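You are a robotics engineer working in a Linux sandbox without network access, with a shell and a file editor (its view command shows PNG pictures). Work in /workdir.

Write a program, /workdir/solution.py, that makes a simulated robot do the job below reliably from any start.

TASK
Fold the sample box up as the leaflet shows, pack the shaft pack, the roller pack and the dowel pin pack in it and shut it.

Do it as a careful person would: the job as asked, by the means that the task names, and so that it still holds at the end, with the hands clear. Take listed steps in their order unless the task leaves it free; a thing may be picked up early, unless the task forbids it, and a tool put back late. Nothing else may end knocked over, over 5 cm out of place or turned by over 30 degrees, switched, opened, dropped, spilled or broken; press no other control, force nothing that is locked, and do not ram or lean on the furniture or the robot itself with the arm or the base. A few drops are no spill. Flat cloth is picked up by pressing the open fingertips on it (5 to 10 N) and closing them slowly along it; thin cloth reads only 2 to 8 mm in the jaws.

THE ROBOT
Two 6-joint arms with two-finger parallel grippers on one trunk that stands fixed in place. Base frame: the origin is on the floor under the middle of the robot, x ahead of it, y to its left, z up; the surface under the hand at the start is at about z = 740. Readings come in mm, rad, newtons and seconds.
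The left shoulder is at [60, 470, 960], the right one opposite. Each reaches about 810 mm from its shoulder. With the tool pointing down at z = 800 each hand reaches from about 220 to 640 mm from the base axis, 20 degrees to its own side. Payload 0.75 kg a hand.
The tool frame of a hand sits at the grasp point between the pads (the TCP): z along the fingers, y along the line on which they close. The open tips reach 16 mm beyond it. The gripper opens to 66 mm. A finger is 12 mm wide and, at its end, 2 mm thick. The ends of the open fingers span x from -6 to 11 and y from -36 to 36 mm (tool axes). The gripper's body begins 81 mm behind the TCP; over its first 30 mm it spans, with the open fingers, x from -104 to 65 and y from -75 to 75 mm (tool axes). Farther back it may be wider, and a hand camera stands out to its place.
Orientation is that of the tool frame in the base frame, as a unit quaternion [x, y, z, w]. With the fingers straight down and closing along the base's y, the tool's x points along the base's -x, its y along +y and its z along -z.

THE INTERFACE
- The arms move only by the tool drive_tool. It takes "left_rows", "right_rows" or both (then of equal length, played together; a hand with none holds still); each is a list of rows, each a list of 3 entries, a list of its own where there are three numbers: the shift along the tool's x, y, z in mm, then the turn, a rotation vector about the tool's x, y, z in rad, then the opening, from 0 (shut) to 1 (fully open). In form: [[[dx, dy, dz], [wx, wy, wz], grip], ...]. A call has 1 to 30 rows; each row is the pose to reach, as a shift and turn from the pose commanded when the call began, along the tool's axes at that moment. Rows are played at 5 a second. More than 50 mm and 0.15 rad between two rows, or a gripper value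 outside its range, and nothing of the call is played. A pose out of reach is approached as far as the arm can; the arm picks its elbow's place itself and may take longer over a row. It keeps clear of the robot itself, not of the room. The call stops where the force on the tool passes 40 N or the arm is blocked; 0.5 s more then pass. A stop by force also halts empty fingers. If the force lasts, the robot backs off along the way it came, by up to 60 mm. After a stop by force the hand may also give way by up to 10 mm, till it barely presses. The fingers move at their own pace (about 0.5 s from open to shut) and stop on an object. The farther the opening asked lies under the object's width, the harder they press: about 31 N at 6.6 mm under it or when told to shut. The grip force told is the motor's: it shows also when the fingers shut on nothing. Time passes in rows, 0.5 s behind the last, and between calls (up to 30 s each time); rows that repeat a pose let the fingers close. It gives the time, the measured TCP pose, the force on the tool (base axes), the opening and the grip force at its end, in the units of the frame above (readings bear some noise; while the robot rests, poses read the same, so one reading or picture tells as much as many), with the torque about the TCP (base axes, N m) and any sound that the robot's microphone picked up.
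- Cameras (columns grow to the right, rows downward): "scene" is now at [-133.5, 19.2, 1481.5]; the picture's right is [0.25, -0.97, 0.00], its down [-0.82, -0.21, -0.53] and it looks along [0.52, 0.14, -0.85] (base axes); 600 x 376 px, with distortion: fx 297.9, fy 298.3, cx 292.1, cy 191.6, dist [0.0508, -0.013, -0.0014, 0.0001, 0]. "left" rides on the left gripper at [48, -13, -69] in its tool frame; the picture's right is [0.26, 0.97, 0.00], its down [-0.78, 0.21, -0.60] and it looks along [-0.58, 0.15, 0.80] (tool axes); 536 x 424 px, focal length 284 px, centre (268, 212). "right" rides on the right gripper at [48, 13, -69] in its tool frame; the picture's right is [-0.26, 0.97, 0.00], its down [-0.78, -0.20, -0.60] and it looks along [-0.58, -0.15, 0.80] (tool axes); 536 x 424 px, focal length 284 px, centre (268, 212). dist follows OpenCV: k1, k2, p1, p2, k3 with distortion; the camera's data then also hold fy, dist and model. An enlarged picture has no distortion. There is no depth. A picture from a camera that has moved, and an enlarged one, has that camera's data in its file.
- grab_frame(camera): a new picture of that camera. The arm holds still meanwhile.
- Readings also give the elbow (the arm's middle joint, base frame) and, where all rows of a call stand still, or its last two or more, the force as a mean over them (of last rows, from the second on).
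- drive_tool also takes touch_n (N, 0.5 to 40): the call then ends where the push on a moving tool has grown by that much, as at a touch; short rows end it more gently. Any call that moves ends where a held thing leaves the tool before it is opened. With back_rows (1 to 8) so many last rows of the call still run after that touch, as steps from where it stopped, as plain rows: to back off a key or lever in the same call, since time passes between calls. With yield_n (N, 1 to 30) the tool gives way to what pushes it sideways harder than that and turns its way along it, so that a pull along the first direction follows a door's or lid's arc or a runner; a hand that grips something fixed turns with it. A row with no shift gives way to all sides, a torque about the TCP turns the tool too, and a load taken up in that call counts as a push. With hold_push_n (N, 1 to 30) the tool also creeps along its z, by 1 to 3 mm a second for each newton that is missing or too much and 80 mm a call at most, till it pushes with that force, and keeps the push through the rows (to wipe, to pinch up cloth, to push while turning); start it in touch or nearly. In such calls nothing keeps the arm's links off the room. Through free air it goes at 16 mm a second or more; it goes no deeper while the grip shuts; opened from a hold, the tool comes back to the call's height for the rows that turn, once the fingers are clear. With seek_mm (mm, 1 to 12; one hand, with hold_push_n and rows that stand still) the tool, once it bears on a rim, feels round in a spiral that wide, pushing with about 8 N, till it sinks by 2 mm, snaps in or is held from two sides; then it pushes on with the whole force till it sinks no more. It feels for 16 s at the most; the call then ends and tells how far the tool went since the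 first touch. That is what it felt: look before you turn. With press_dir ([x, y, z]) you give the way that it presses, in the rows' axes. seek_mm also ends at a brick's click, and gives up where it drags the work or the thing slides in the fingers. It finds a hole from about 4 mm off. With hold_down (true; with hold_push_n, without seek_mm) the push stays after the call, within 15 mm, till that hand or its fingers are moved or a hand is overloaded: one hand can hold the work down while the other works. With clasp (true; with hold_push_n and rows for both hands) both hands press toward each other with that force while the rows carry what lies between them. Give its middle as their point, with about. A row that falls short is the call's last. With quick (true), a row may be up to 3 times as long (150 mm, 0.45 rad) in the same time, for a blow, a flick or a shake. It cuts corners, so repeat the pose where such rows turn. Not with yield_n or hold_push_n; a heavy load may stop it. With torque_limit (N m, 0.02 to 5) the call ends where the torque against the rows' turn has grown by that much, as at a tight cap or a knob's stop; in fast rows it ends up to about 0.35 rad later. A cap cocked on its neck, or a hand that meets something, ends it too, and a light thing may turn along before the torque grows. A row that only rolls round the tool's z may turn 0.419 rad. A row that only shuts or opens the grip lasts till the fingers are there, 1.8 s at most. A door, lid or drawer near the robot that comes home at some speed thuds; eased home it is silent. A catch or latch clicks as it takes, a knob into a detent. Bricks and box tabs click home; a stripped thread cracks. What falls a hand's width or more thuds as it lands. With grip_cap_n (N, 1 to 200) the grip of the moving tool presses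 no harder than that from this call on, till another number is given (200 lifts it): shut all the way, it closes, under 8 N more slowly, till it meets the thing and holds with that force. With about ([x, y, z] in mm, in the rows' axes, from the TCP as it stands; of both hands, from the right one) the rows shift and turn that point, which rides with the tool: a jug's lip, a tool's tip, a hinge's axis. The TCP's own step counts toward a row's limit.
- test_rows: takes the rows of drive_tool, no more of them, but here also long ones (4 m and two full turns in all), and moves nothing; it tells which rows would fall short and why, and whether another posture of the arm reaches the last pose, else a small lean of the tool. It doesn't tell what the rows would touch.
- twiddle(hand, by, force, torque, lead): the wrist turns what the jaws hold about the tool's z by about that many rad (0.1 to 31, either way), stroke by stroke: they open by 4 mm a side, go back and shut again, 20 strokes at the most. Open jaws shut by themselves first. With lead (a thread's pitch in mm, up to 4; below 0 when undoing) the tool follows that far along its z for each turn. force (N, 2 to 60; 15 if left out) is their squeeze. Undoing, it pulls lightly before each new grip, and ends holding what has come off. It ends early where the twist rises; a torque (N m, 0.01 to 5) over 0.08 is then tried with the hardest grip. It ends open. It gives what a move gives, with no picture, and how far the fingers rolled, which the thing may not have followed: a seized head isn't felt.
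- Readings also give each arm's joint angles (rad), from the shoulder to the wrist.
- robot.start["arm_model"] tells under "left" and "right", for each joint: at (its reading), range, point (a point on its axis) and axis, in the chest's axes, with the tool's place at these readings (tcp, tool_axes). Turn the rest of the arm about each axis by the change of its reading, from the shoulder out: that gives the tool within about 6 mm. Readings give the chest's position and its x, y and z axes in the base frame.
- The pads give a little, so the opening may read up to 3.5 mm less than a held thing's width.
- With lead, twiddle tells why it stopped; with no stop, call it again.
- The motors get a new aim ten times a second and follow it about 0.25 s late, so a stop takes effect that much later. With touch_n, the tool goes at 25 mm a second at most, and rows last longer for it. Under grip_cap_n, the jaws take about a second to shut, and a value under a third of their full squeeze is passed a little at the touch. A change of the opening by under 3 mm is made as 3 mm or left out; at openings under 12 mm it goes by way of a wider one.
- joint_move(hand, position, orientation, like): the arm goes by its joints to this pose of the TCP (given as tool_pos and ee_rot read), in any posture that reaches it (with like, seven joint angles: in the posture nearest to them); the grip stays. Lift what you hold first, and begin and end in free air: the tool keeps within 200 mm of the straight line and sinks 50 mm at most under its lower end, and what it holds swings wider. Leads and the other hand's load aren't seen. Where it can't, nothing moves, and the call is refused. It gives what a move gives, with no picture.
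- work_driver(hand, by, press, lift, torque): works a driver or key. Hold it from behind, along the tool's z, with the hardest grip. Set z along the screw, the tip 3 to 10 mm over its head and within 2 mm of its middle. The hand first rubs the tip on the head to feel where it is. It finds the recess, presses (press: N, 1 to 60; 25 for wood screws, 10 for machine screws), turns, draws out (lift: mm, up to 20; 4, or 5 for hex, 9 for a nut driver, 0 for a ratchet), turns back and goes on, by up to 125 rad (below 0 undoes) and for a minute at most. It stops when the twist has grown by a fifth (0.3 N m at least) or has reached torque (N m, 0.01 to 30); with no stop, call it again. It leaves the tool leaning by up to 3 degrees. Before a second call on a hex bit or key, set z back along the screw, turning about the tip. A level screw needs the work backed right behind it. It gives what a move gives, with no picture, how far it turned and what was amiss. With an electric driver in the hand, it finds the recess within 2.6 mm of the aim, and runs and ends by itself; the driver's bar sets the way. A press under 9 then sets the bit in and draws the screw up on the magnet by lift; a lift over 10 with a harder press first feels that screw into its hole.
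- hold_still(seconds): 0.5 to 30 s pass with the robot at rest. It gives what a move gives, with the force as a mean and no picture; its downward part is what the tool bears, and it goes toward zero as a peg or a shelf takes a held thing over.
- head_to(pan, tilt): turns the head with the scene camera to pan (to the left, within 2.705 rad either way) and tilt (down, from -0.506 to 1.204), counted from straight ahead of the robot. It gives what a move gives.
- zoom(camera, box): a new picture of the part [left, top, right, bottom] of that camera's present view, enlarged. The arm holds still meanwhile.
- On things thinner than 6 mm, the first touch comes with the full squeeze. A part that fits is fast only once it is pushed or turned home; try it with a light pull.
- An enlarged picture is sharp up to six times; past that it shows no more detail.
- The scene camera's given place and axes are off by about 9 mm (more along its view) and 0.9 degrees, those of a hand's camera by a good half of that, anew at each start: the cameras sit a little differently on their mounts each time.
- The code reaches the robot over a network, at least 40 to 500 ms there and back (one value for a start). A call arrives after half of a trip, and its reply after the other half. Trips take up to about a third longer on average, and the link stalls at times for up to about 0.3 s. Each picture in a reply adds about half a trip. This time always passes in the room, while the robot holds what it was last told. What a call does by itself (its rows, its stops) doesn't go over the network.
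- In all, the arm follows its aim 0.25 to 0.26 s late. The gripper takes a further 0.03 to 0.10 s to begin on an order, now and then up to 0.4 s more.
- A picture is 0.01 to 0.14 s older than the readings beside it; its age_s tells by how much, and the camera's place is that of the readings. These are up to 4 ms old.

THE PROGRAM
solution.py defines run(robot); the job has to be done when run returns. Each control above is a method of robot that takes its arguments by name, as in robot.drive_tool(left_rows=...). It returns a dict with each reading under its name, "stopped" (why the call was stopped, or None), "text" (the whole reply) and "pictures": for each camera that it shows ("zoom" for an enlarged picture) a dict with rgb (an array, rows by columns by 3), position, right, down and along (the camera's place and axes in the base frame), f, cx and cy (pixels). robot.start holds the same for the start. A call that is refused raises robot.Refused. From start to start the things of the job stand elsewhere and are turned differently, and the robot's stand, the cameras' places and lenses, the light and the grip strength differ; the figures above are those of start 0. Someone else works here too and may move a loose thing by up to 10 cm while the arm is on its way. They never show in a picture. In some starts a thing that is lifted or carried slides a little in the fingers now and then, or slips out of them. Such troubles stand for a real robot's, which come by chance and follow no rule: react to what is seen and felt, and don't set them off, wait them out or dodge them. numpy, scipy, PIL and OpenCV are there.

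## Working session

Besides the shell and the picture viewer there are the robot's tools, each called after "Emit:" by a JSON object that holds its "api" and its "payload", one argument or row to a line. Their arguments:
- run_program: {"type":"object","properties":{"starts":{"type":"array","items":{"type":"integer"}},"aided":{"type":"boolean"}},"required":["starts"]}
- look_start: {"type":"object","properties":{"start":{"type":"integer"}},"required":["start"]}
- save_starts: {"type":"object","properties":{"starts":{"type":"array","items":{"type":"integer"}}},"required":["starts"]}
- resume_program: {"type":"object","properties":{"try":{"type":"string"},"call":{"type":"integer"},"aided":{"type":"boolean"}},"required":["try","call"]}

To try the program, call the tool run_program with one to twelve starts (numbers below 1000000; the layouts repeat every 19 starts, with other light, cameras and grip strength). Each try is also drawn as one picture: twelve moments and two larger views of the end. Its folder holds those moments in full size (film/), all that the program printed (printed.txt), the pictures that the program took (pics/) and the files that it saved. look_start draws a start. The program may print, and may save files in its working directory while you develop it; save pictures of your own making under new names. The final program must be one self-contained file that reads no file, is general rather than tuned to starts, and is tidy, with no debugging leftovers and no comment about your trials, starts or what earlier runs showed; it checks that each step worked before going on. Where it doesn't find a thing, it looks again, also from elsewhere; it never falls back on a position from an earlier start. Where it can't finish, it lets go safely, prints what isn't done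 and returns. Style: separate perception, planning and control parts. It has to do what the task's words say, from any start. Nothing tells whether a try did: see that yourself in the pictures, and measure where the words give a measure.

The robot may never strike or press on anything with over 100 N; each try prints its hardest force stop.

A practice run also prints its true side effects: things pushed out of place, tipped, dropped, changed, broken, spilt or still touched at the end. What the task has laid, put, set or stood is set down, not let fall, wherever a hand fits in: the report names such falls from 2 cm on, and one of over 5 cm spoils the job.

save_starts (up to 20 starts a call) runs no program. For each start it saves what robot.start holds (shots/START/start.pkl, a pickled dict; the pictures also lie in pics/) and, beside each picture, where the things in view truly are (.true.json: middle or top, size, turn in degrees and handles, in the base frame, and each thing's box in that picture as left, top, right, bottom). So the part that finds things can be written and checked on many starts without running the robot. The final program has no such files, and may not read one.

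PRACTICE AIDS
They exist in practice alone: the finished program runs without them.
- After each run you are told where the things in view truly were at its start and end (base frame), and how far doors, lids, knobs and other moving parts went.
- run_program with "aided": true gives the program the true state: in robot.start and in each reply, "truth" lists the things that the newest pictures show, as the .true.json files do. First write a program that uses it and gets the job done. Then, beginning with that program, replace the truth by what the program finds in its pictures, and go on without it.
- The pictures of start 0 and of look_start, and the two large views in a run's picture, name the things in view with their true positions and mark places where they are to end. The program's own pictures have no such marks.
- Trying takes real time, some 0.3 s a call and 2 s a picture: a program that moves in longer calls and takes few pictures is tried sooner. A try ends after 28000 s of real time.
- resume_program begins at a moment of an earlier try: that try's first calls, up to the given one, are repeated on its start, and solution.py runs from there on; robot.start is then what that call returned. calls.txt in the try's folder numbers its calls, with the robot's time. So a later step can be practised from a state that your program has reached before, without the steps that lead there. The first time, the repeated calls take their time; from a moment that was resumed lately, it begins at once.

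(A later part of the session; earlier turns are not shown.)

```bash
cd /workdir && wc -l src/*.py exp.py && ls runs/034_start10 runs/034_start10/film
```

```text
  125 src/base.py
  171 src/control.py
   82 src/dev.py
   48 src/eyes.py
  163 src/job.py
   90 src/model.py
  150 src/plan.py
  261 src/vision.py
   56 exp.py
 1146 total
runs/034_start10:
calls.txt
ck_curl.pkl
ck_knee.pkl
film
film.png
lags.pkl
log.txt
pics
printed.txt
solution.py

runs/034_start10/film:
00_265s.png
01_275s.png
02_277s.png
03_283s.png
04_286s.png
05_287s.png
06_290s.png
07_299s.png
08_301s.png
09_306s.png
10_308s.png
11_310s.png
```

```bash
cd /workdir && cat src/base.py src/model.py src/control.py
```

```text
import math
import numpy as np
import cv2
from scipy.spatial.transform import Rotation

TABLE = 740.0
TIP, OPEN = 16.0, 66.0
HANDS = ("left", "right")
UP = np.array([0.0, 0.0, 1.0])


def unit(v):
    v = np.asarray(v, float)
    return v / np.linalg.norm(v)


def pose(rotation=None, position=(0, 0, 0)):
    T = np.eye(4)
    if rotation is not None:
        T[:3, :3] = rotation
    T[:3, 3] = position
    return T


def inv(T):
    return pose(T[:3, :3].T, -T[:3, :3].T @ T[:3, 3])


def apply(T, points):
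    return np.asarray(points, float) @ T[:3, :3].T + T[:3, 3]


def rot(vector):
    return cv2.Rodrigues(np.asarray(vector, float))[0]


def rotvec(R):
    return Rotation.from_matrix(R).as_rotvec()


def turn(axis, degrees, about=(0, 0, 0)):
    R = rot(unit(axis) * math.radians(degrees))
    about = np.asarray(about, float)
    return pose(R, about - R @ about)


def shift(*vector):
    return pose(None, np.ravel(vector))


def blend(A, B, t):
    R = A[:3, :3] @ rot(t * rotvec(A[:3, :3].T @ B[:3, :3]))
    return pose(R, (1 - t) * A[:3, 3] + t * B[:3, 3])


def gap(A, B):
    return np.linalg.norm(A[:3, 3] - B[:3, 3]), np.linalg.norm(rotvec(A[:3, :3].T @ B[:3, :3]))


def heading(degrees):
    return np.array([math.cos(math.radians(degrees)), math.sin(math.radians(degrees)), 0.0])


def aim(azimuth, tilt, roll=0.0):
    """Tool axes: fingers lean by tilt from straight down toward azimuth; roll 0 has the camera underneath."""
    d = heading(azimuth)
    s, c = math.sin(math.radians(tilt)), math.cos(math.radians(tilt))
    z, x = d * s - UP * c, -d * c - UP * s
    return np.column_stack([x, np.cross(z, x), z]) @ rot([0, 0, math.radians(roll)])


def tool_at(point, R, tool_point=(0, 0, TIP)):
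    return pose(R, np.asarray(point, float) - R @ np.asarray(tool_point, float))


SHOULDER = {"left": np.array([60.0, 470.0, 960.0]), "right": np.array([60.0, -470.0, 960.0])}
UPPER, FORE, WRIST, CRANK = 305.94, 300.0, 199.8, math.atan2(60, 300)
LIMITS = np.array([[-3.054, 3.054], [-1.815, 1.2217], [0.035, 3.106], [-3.054, 3.054], [-1.832, 2.199], [-3.054, 3.054]])
SIDE = {"left": -1.0, "right": 1.0}
X_AXIS, Y_AXIS = np.array([1.0, 0.0, 0.0]), np.array([0.0, 1.0, 0.0])


def joints_for(hand, T):
    """Elbow-up joint angles for a tool pose, or None where the wrist is out of reach."""
    w = T[:3, 3] - WRIST * T[:3, 2] - SHOULDER[hand]
    r, d = math.hypot(w[0], w[1]), np.linalg.norm(w)
    if not 80 < d < UPPER + FORE - 0.5:
        return None
    waist = math.atan2(w[1], w[0])
    upper = math.atan2(r, w[2]) - math.acos((UPPER ** 2 + d * d - FORE ** 2) / (2 * UPPER * d))
    fore = math.atan2(r, w[2]) + math.acos((FORE ** 2 + d * d - UPPER ** 2) / (2 * FORE * d))
    M = (rot(UP * waist) @ rot(Y_AXIS * fore)).T @ T[:3, :3]
    pitch = math.acos(np.clip(M[2, 2], -1, 1))
    roll, twist = math.atan2(M[1, 2], M[0, 2]), math.atan2(M[2, 1], -M[2, 0])
    if abs(roll) > math.pi / 2 + 0.6:
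        roll, pitch, twist = roll - math.copysign(math.pi, roll), -pitch, twist - math.copysign(math.pi, twist)
    s = SIDE[hand]
    return np.array([s * waist, upper - CRANK, fore - upper + CRANK, s * roll, pitch, s * twist])


def forward(hand, q):
    """The tool's pose, and a point and an axis for each joint."""
    s = SIDE[hand]
    R, p, points, axes = np.eye(3), SHOULDER[hand], [], []
    links = ((0, 0, 0), (59.5, 0, 300.0), (0, 0, FORE), (0, 0, 0), (0, 0, 0), (0, 0, WRIST))
    for angle, axis, link in zip(q, (UP * s, Y_AXIS, Y_AXIS, UP * s, Y_AXIS, UP * s), links):
        points.append(p)
        axes.append(R @ axis)
        R = R @ rot(axis * angle)
        p = p + R @ link
    return pose(R, p), np.array(points), np.array(axes)


def levers(hand, q, tool_point):
    """Joint torques (N m) per newton along x, y and z at a point of the tool."""
    T, points, axes = forward(hand, q)
    return np.cross(axes, apply(T, tool_point) - points) / 1000


def margin(hand, T):
    """Smallest distance of any joint from its end (rad); negative where the pose can't be had."""
    q = joints_for(hand, T)
    if q is None:
        return -1.0
    return float(min((q - LIMITS[:, 0]).min(), (LIMITS[:, 1] - q).min(), q[2] - CRANK - 0.15))


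CARD = 3.0
HALF_U, HALF_V, WALL = 96.5, 81.5, 53.0


class Panel:
    """A flat piece of the blank: outline (u, v) with a flag for each cut edge, and its crease."""

    def __init__(self, parent, crease, axis, outline, cut, mirror=(1, 1)):
        m = np.array(mirror, float)
        self.parent, self.outline, self.cut = parent, np.array(outline, float) * m, cut
        self.crease = np.append(np.array(crease, float) * m, CARD / 2)
        self.axis = np.append(np.array(axis, float) * m[::-1], 0.0)
        edges = np.roll(self.outline, -1, 0) - self.outline
        normals = np.column_stack([edges[:, 1], -edges[:, 0]]) / np.linalg.norm(edges, axis=1)[:, None]
        self.normals = normals * np.sign(normals[0] @ (self.outline[0] - self.outline.mean(0)))
        self.offsets = (self.normals * self.outline).sum(1)


def strip(u0, u1, v0, v1):
    return [(-u0, v0), (u0, v0), (u1, v1), (-u1, v1)]


def make_panels():
    panels = {
        "base": Panel(None, (0, 0), (1, 0), strip(96.5, 96.5, -81.5, 81.5), "...."),
        "front": Panel("base", (0, -81.5), (-1, 0), strip(98, 98, -81.5, -134.5), ".c.c"),
        "top": Panel("front", (0, -134.5), (-1, 0), strip(93.5, 93.5, -134.5, -141.5), ".c.c"),
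        "inner": Panel("top", (0, -141.5), (-1, 0), [(-93.4, -141.5), (93.4, -141.5), (91, -192), (71, -192), (35, -192),
                                                    (-35, -192), (-71, -192), (-91, -192)], ".cc.c.cc"),
        "back": Panel("base", (0, 81.5), (1, 0), strip(96.5, 96.5, 81.5, 134.5), ".c.c"),
        "lid": Panel("back", (0, 134.5), (1, 0), strip(92.3, 92.3, 134.5, 287.5), "...."),
        "flap": Panel("lid", (0, 287.5), (1, 0), strip(87, 75.5, 287.5, 332.5), ".ccc"),
    }
    ear = [(99.7, 78.5), (147.6, 78.5), (147.6, 119), (138, 138.2), (99.7, 138.2)]
    wing = [(92.3, 141.7), (100.7, 143), (109, 148.2), (119.2, 158.6), (137, 190.5), (137, 263.6), (92.3, 280.8)]
    for tag, s in (("R", 1), ("L", -1)):
        panels["side" + tag] = Panel("base", (96.5, 0), (0, -1), [(96.5, -78.5), (149.5, -78.5), (149.5, 78.5), (96.5, 78.5)], ".c..", (s, 1))
        panels["earB" + tag] = Panel("side" + tag, (0, 78.5), (1, 0), ear, ".cccc", (s, 1))
        panels["earF" + tag] = Panel("side" + tag, (0, 78.5), (1, 0), ear, ".cccc", (s, -1))
        panels["wing" + tag] = Panel("lid", (92.3, 0), (0, -1), wing, "cccccc.", (s, 1))
        panels["tab" + tag] = Panel("inner", (0, -192), (-1, 0), [(35.6, -192), (70.6, -192), (69, -195), (37.2, -195)], "..c.", (s, 1))
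    return panels


PANELS = make_panels()
SLOTS = [((s * 34.8, v), (s * 71.5, v), (0, n)) for s in (1, -1) for v, n in ((-72.5, -1), (-77.0, 1))] + \
        [((s * u, -73.7), (s * u, -75.8), (s * n, 0)) for s in (1, -1) for u, n in ((34.8, 1), (71.5, -1))]


def fold(angles):
    """Pose of every panel in the box frame for the given crease angles (degrees, 0 is flat)."""
    frames = {}
    for name, p in PANELS.items():
        T = np.eye(4) if p.parent is None else frames[p.parent]
        frames[name] = T @ turn(p.axis, angles[name], p.crease) if angles.get(name) else T
    return frames


def rim_samples(spacing=5.0):
    """Points along the cut edges: panel names, places (u, v), directions along the edge and outward normals."""
    names, rows = [], []
    lines = [("base", np.array(a), np.array(b), np.array(n, float)) for a, b, n in SLOTS]
    for name, p in PANELS.items():
        lines += [(name, p.outline[i], p.outline[(i + 1) % len(p.outline)], p.normals[i]) for i, c in enumerate(p.cut) if c == "c"]
    for name, a, b, normal in lines:
        count = max(1, round(np.linalg.norm(b - a) / spacing))
        for t in (np.arange(count) + 0.5) / count:
            names.append(name)
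            rows.append([a + t * (b - a), unit(b - a), normal])
    rows = np.pad(np.array(rows), ((0, 0), (0, 0), (0, 1)))
    return np.array(names), rows[:, 0], rows[:, 1], rows[:, 2]


RIM_PANEL, RIM_POINT, RIM_ALONG, RIM_OUT = rim_samples()
RIM_INDEX = np.array([list(PANELS).index(n) for n in RIM_PANEL])


def hidden_by_card(eye, points, owners, frames):
    hidden = np.zeros(len(points), bool)
    for name, p in PANELS.items():
        back = inv(frames[name])
        e, q = apply(back, eye), apply(back, points)
        for level in (0.2, CARD - 0.2):
            t = (level - e[2]) / np.where(np.abs(q[:, 2] - e[2]) < 1e-6, 1e-6, q[:, 2] - e[2])
            hit = e[:2] + t[:, None] * (q[:, :2] - e[:2])
            inside = (hit @ p.normals.T < p.offsets + 0.3).all(1)
            hidden |= inside & (t > 0) & (t < 0.998) & (owners != name)
    return hidden


class Stopped(Exception):
    """A move ended early: a force stop, or a pose out of reach."""


STIFFNESS = np.array([43.0, 265.0, 227.0, 120.0, 120.0, 10.4])


class Step:
    """A point of a path: the tool's pose, the opening (mm) and the force (N) it exerts at a tool point. None keeps what was."""

    def __init__(self, pose=None, width=None, force=None, at=None):
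        self.pose, self.width, self.force, self.at = pose, width, force, at

    def after(self, before):
        return Step(*(b if a is None else a for a, b in zip(vars(self).values(), vars(before).values())))

    def toward(self, other, t):
        force, at = ((1 - t) * np.asarray(a, float) + t * np.asarray(b, float) for a, b in ((self.force, other.force), (self.at, other.at)))
        return Step(blend(self.pose, other.pose, t), other.width, force, at)


def joints_near(hand, T, near):
    """Of the two wrist postures for a pose, the one nearer to the given joint angles."""
    q = joints_for(hand, T)
    if q is None:
        return None
    other = q * [1, 1, 1, 1, -1, 1] - np.array([0, 0, 0, 1, 0, 1]) * np.copysign(math.pi, q)
    return min((q, other), key=lambda c: np.abs(c - near)[3:].sum())


def lag(q, way):
    """How far the joints rest from their command, by friction and weight, after moving this way (-1 to 1 each)."""
    upper, fore = UPPER * math.sin(q[1] + CRANK), FORE * math.sin(q[1] + q[2])
    hand = WRIST * (math.sin(q[1] + q[2]) * math.cos(q[4]) + math.cos(q[1] + q[2]) * math.sin(q[4]) * math.cos(q[3]))
    rising = np.array([-0.07, 0.38, -0.15, -0.30, -0.22, -0.22])
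    falling = np.array([0.13, 2.05 + 0.004 * (upper + fore - 500), 0.75 + 0.0035 * (fore + hand - 300), 0.05, 0.25, 0.25])
    return np.radians(rising * (1 + way) + falling * (1 - way)) / 2


class Arm:
    """What is known of one arm: its readings and its last command."""

    def __init__(self, hand):
        self.hand = hand
        self.way, self.trim = np.zeros(6), np.zeros(6)
        self.q = self.read = self.width = self.force = self.command = self.step = self.wanted = self.driven = None

    def take(self, reply):
        h = self.hand
        self.q = np.delete(np.array(reply[h + "_joint angles"], float), 2)
        self.read = pose(forward(h, self.q)[0][:3, :3], reply[h + "_tool_pos"])
        self.width = reply[h + "_width"]
        self.force = np.array(reply.get(h + "_mean force", reply[h + "_ft_force"]))


class Control:
    """Moves the hands along true poses, making up for joint offsets, friction and the joints' give."""

    def __init__(self, robot, world):
        self.robot, self.world = robot, world
        self.arms = {h: Arm(h) for h in HANDS}
        self.take(robot.start)
        for hand in HANDS:
            self.restart(hand, OPEN)

    def take(self, reply):
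        self.reply = reply
        for arm in self.arms.values():
            arm.take(reply)

    def restart(self, hand, width):
        """Takes the measured pose for the commanded one, as the robot does after a stop."""
        arm = self.arms[hand]
        arm.command, arm.wanted, arm.driven, arm.trim = arm.read.copy(), arm.q.copy(), arm.q.copy(), np.zeros(6)
        arm.step = Step(self.tool(hand), width, np.zeros(3), (0, 0, TIP))

    def tool(self, hand):
        arm = self.arms[hand]
        return self.world.tool(hand, arm.q, arm.read)

    def goal(self, hand):
        return self.arms[hand].step.pose

    def miss(self, hand):
        """How far the fingertips are from where they should be."""
        return apply(self.tool(hand), (0, 0, TIP)) - apply(self.goal(hand), (0, 0, TIP))

    def readings_for(self, hand, T, near=None):
        q = joints_for(hand, T) if near is None else joints_near(hand, T, near)
        if q is None:
            raise Stopped(f"the {hand} hand can't reach {np.round(T[:3, 3])}")
        return q - self.world.joint_error(hand, q)

    def jump(self, hand, T):
        """Goes to a pose by the joints, through free air."""
        arm = self.arms[hand]
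        q = self.readings_for(hand, T)
        way = np.clip((q - arm.q) / 0.01, -1, 1)
        C = forward(hand, q - lag(q, way))[0]
        self.take(self.robot.joint_move(hand=hand, position=C[:3, 3].tolist(), like=np.insert(q, 2, 0).tolist(),
                                        orientation=Rotation.from_matrix(C[:3, :3]).as_quat().tolist()))
        arm.command, arm.wanted, arm.driven, arm.way, arm.trim = C, q, q, way, np.zeros(6)
        arm.step = Step(T, force=np.zeros(3)).after(arm.step)

    def go(self, hand, *path, **options):
        self.play({hand: path}, **options)

    def settle(self, hand, within=2.0, tries=3, level=False):
        """Adds to the command what the joints fall short by, until the fingertips are in place (level: at any height)."""
        arm = self.arms[hand]
        for _ in range(tries):
            miss = self.miss(hand) * (1, 1, not level)
            if np.linalg.norm(miss) < within:
                break
            error = self.readings_for(hand, shift(-miss) @ self.tool(hand) if level else self.goal(hand), arm.q) - arm.q
            sticky = np.array([False, True, True, False, False, False])
            beyond = error * arm.way < 0
            clear = np.abs(error) > np.radians(np.where(sticky & beyond, 0.25, 0.05))
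            arm.trim = arm.trim + error * (clear & ~(sticky & beyond))
            arm.way = np.where(clear, np.sign(error), arm.way)
            self.go(hand, Step(), hold=1, trimmed=True)

    def play(self, paths, step=30.0, spin=0.11, hold=0, trimmed=False, **options):
        """Plays paths (poses or Steps) for one hand or both; step and spin are the most that a row moves."""
        rows = self.rows(paths, step, spin, hold, trimmed)
        for first in range(0, len(next(iter(rows.values()))), 30):
            chunk = {h: r[first:first + 30] for h, r in rows.items()}
            arguments = {}
            for h, part in chunk.items():
                moves = [(inv(self.arms[h].command) @ row["command"], row["step"].width / OPEN) for row in part]
                arguments[h + "_rows"] = [[D[:3, 3].tolist(), rotvec(D[:3, :3]).tolist(), float(g)] for D, g in moves]
            self.take(self.robot.drive_tool(**arguments, **options))
            for h, part in chunk.items():
                vars(self.arms[h]).update(part[-1])
            trouble = self.reply["stopped"] or next((v for k, v in self.reply.items() if "out of reach" in k), None)
            if trouble:
                for h in chunk:
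                    self.restart(h, self.arms[h].step.width)
                raise Stopped(trouble)

    def rows(self, paths, step, spin, hold, trimmed):
        now = {h: self.arms[h].step for h in paths}
        dense = {h: [] for h in paths}
        for i in range(max(len(p) for p in paths.values())):
            entries = {h: p[min(i, len(p) - 1)] for h, p in paths.items()}
            then = {h: (e if isinstance(e, Step) else Step(e)).after(now[h]) for h, e in entries.items()}
            sizes = [(*gap(now[h].pose, then[h].pose), np.linalg.norm(np.subtract(now[h].force, then[h].force))) for h in paths]
            count = max(1, math.ceil(np.max(np.array(sizes) / (step, spin, 5.0)) - 1e-6))
            for h in paths:
                dense[h] += [now[h].toward(then[h], k / count) for k in range(1, count + 1)]
            now = then
        rows = {h: [] for h in paths}
        for h in paths:
            arm = self.arms[h]
            q, last, way = arm.wanted, arm.driven, arm.way
            for k, s in enumerate(dense[h] + dense[h][-1:] * hold):
                q = self.readings_for(h, s.pose, q)
                trim = arm.trim * (1.0 if trimmed else max(0.0, 1 - (k + 1) / min(3, len(dense[h]))))
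                driven = q + levers(h, q, s.at) @ s.force / STIFFNESS
                way = np.clip(way + (driven - last) / math.radians(0.08), -1, 1)
                rows[h].append(dict(command=forward(h, driven + trim - lag(q, way))[0], step=s, wanted=q, driven=driven, way=way, trim=trim))
                last = driven
        for h in paths:
            commands = [self.arms[h].command] + [row["command"] for row in rows[h]]
            if (np.array([gap(a, b) for a, b in zip(commands, commands[1:])]) > (48.0, 0.147)).any():
                if spin < 0.02:
                    raise Stopped(f"the {h} wrist would have to swing round")
                return self.rows(paths, step * 0.75, spin * 0.75, hold, trimmed)
        return rows
```

```bash
cd /workdir && cat src/plan.py
```

```text
WORK = (388.0, 55.0, 5.0)


def view_pose(target, R, height):
    """Tool pose with these axes whose camera looks at the target from this height above it."""
    look = R @ np.array([-0.58, 0, 0.8])
    return tool_at(target - look * height / -look[2], R, (48, 0, -69))


def on_table(x, y, yaw):
    return pose(rot(UP * math.radians(yaw)), (x, y, TABLE))


def pressing(point, R):
    """Tool pose whose fingertips stand on a point with their lowest corners."""
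    return tool_at(np.add(point, UP * (6 * abs(R[2, 0]) + abs(R[2, 1]))), R)


def raised(T, mm):
    return shift(0, 0, mm) @ T


def backed(T, mm):
    return T @ shift(0, 0, -mm)


def crease_frame(panel, along):
    """Frame on a crease of the flat blank, this far from its middle: x toward the free edge, z up."""
    p = PANELS[panel]
    out = np.cross(UP, p.axis)
    out = out * np.sign(out[:2] @ (p.outline.mean(0) - p.crease[:2]))
    return pose(np.column_stack([out, np.cross(UP, out), UP]), p.crease + np.abs(np.cross(UP, out)) * along)


def reach_of(panel):
    """Distance from a panel's crease to its free edge."""
    return float(apply(inv(crease_frame(panel, 0)), np.pad(PANELS[panel].outline, ((0, 0), (0, 1))))[:, 0].max())


def spoke(degrees):
    """Direction of a panel folded by this angle, in its crease frame."""
    return np.array([math.cos(math.radians(degrees)), 0.0, math.sin(math.radians(degrees))])


class Fork:
    """The open hand astride a crease: the inner finger toward the base, the outer one toward the free edge."""

    def __init__(self, frame, R):
        self.frame, self.R = frame, frame[:3, :3].T @ R
        self.side = np.sign(self.R[0, 1])

    def finger(self, which, width=OPEN):
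        """Tool point of the inner (-1) or the outer (1) fingertip."""
        return np.array([6 * np.sign(round(-self.R[2, 0], 2)), which * self.side * width / 2, TIP])

    def pose(self, which, point, tilt=0.0, width=OPEN):
        """Tool pose with that fingertip at a point of the crease frame, turned about the crease by tilt."""
        return self.frame @ tool_at(point, rot(-Y_AXIS * math.radians(tilt)) @ self.R, self.finger(which, width))

    def tilt(self, T):
        """How far the line from the inner to the outer fingertip rises (degrees)."""
        return math.degrees(math.asin(self.side * self.frame[:3, 2] @ T[:3, 1]))

    def direction(self, vector):
        return self.frame[:3, :3] @ vector


def under(length, angle):
    """The point of a panel's outer face at this distance from its crease."""
    return length * spoke(angle) - CARD / 2 * spoke(angle + 90)


def lift_path(fork, length, anchor, first, last, press):
    """Turns the hand about the inner fingertip while the outer one, squeezing, carries the free edge up."""
    path, angles = [], np.arange(-5, 130, 0.25)
    spans = np.array([under(length, a) for a in angles]) - anchor * (1, 0, 1)
    for tilt in np.linspace(first, last, 6)[1:]:
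        width = spans[np.argmin(np.abs(spans @ spoke(tilt + 90) + 2))] @ spoke(tilt)
        path.append(Step(fork.pose(-1, anchor + UP * 2 * spoke(tilt)[2], tilt, width), width - 8, -press * UP, fork.finger(-1, width)))
    return path


def push_point(length, angle, depth=12.0):
    """Where an upright fingertip has to be for a panel to lean on it at this angle."""
    if angle >= 90:
        return under(length - depth, angle)
    edge = under(length, angle)
    height = max(edge[2] - depth, 3.0)
    return np.array([edge[0] - 0.1 * (edge[2] - height), 0, height])


def push_over_path(fork, length, start, end, force):
    """The outer finger follows the free edge round the crease, and a little inside it."""
    path = []
    for a in np.linspace(start, end, int((end - start) / 9) + 2):
        push = force * (spoke(a + 90) if a > 90 else -X_AXIS)
        path.append(Step(fork.pose(1, push_point(length, a)), force=fork.direction(push), at=fork.finger(1)))
    return path


EAR_TURN = ((20, 46, 66), (2, 47, 66), (-16, 45, 66), (-32, 36, 66), (-43, 22, 66), (-48, 6, 66), (-48, -6, 66))
EAR_SWEEP = ((-8, 56, 30), (-22, 38, 36), (-32, 20, 46), (-38, 2, 52), (-39, -14, 52), (-37, -25, 48))


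def ear_path(fork, way, hinge, finger, stations):
    """One fingertip goes round an ear's hinge by stations (outward, beyond the hinge, opening)."""
    points = [hinge + (x, way * (78.5 + y), 0) for x, y, _ in stations]
    pushes = [np.zeros(3)] + [unit(b - a) for a, b in zip(points, points[1:])]
    return [Step(fork.pose(finger, p, 0, w), w, fork.direction(f), fork.finger(finger, w)) for p, f, (_, _, w) in zip(points, pushes, stations)]


def on_inner_wall(front, top, inner, distance):
    """A point on the inner wall's outer face for these three crease angles, in the front crease's frame."""
    return WALL * spoke(front) + 7 * spoke(front + top) + under(distance, front + top + inner)


def pushing(fork, finger, stations, force):
    """A path through stations (point, tilt, opening) on which that fingertip pushes ahead."""
    points = [s[0] for s in stations]
    pushes = [np.zeros(3)] + [force * unit(b - a) for a, b in zip(points, points[1:])]
    return [Step(fork.pose(finger, p, t, w), w, fork.direction(f), fork.finger(finger, w)) for (p, t, w), f in zip(stations, pushes)]


def curl_path(fork):
    """The lower finger wedges under the inner wall's edge and takes the front wall part of the way up."""
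    points = [np.array([118.0, 0, 0.5]), np.array([96.0, 0, 1.0])] + [under(85, a) for a in (12, 28, 42, 56, 64)]
    return pushing(fork, 1, [(p, -35, OPEN) for p in points], 0.8)


def knee_path(fork, front):
    """Folds the inner wall back onto the front wall. The shut fingers' overhanging face keeps the front wall down."""
    stations = []
    for angles, tilt in (((front, 0, 10), -8), ((front * 0.7, 6, 30), -4), ((front * 0.3, 10, 55), 0), ((0, 12, 85), 0), ((0, 12, 115), 0),
                         ((0, 12, 145), 0), ((0, 24, 157), 0)):
        face = max(sum(angles), 115 + tilt)
        stations.append((on_inner_wall(*angles, 50.5) - 16 * spoke(face) + 2 * spoke(face - 90), tilt, 3.0))
    return pushing(fork, -1, [(stations[0][0] + 12 * X_AXIS, -8, 3.0)] + stations, 1.0)


def roll_path(fork):
    """The outer finger wedges the front wall up and holds it there while the inner one rolls the inner wall down."""
    stations = [(np.array([72.0, 0, 0.5]), -42, OPEN), (np.array([50.0, 0, 1.5]), -42, OPEN)]
    stations += [(under(r, a), tilt, OPEN) for a, r, tilt in ((22, 47, -44), (45, 48, -48), (65, 49, -48), (80, 47, -45), (88, 43, -42))]
    for top, inner, tilt in ((10, 85, -36), (25, 95, -27), (38, 102, -17), (52, 108, -8), (60, 110, -3)):
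        point = on_inner_wall(89, top, inner, 39)
        width = (CARD / 2 - point[0]) / spoke(tilt)[0]
        stations.append((point + width * spoke(tilt), tilt, width))
    return pushing(fork, 1, stations, 0.8)
```

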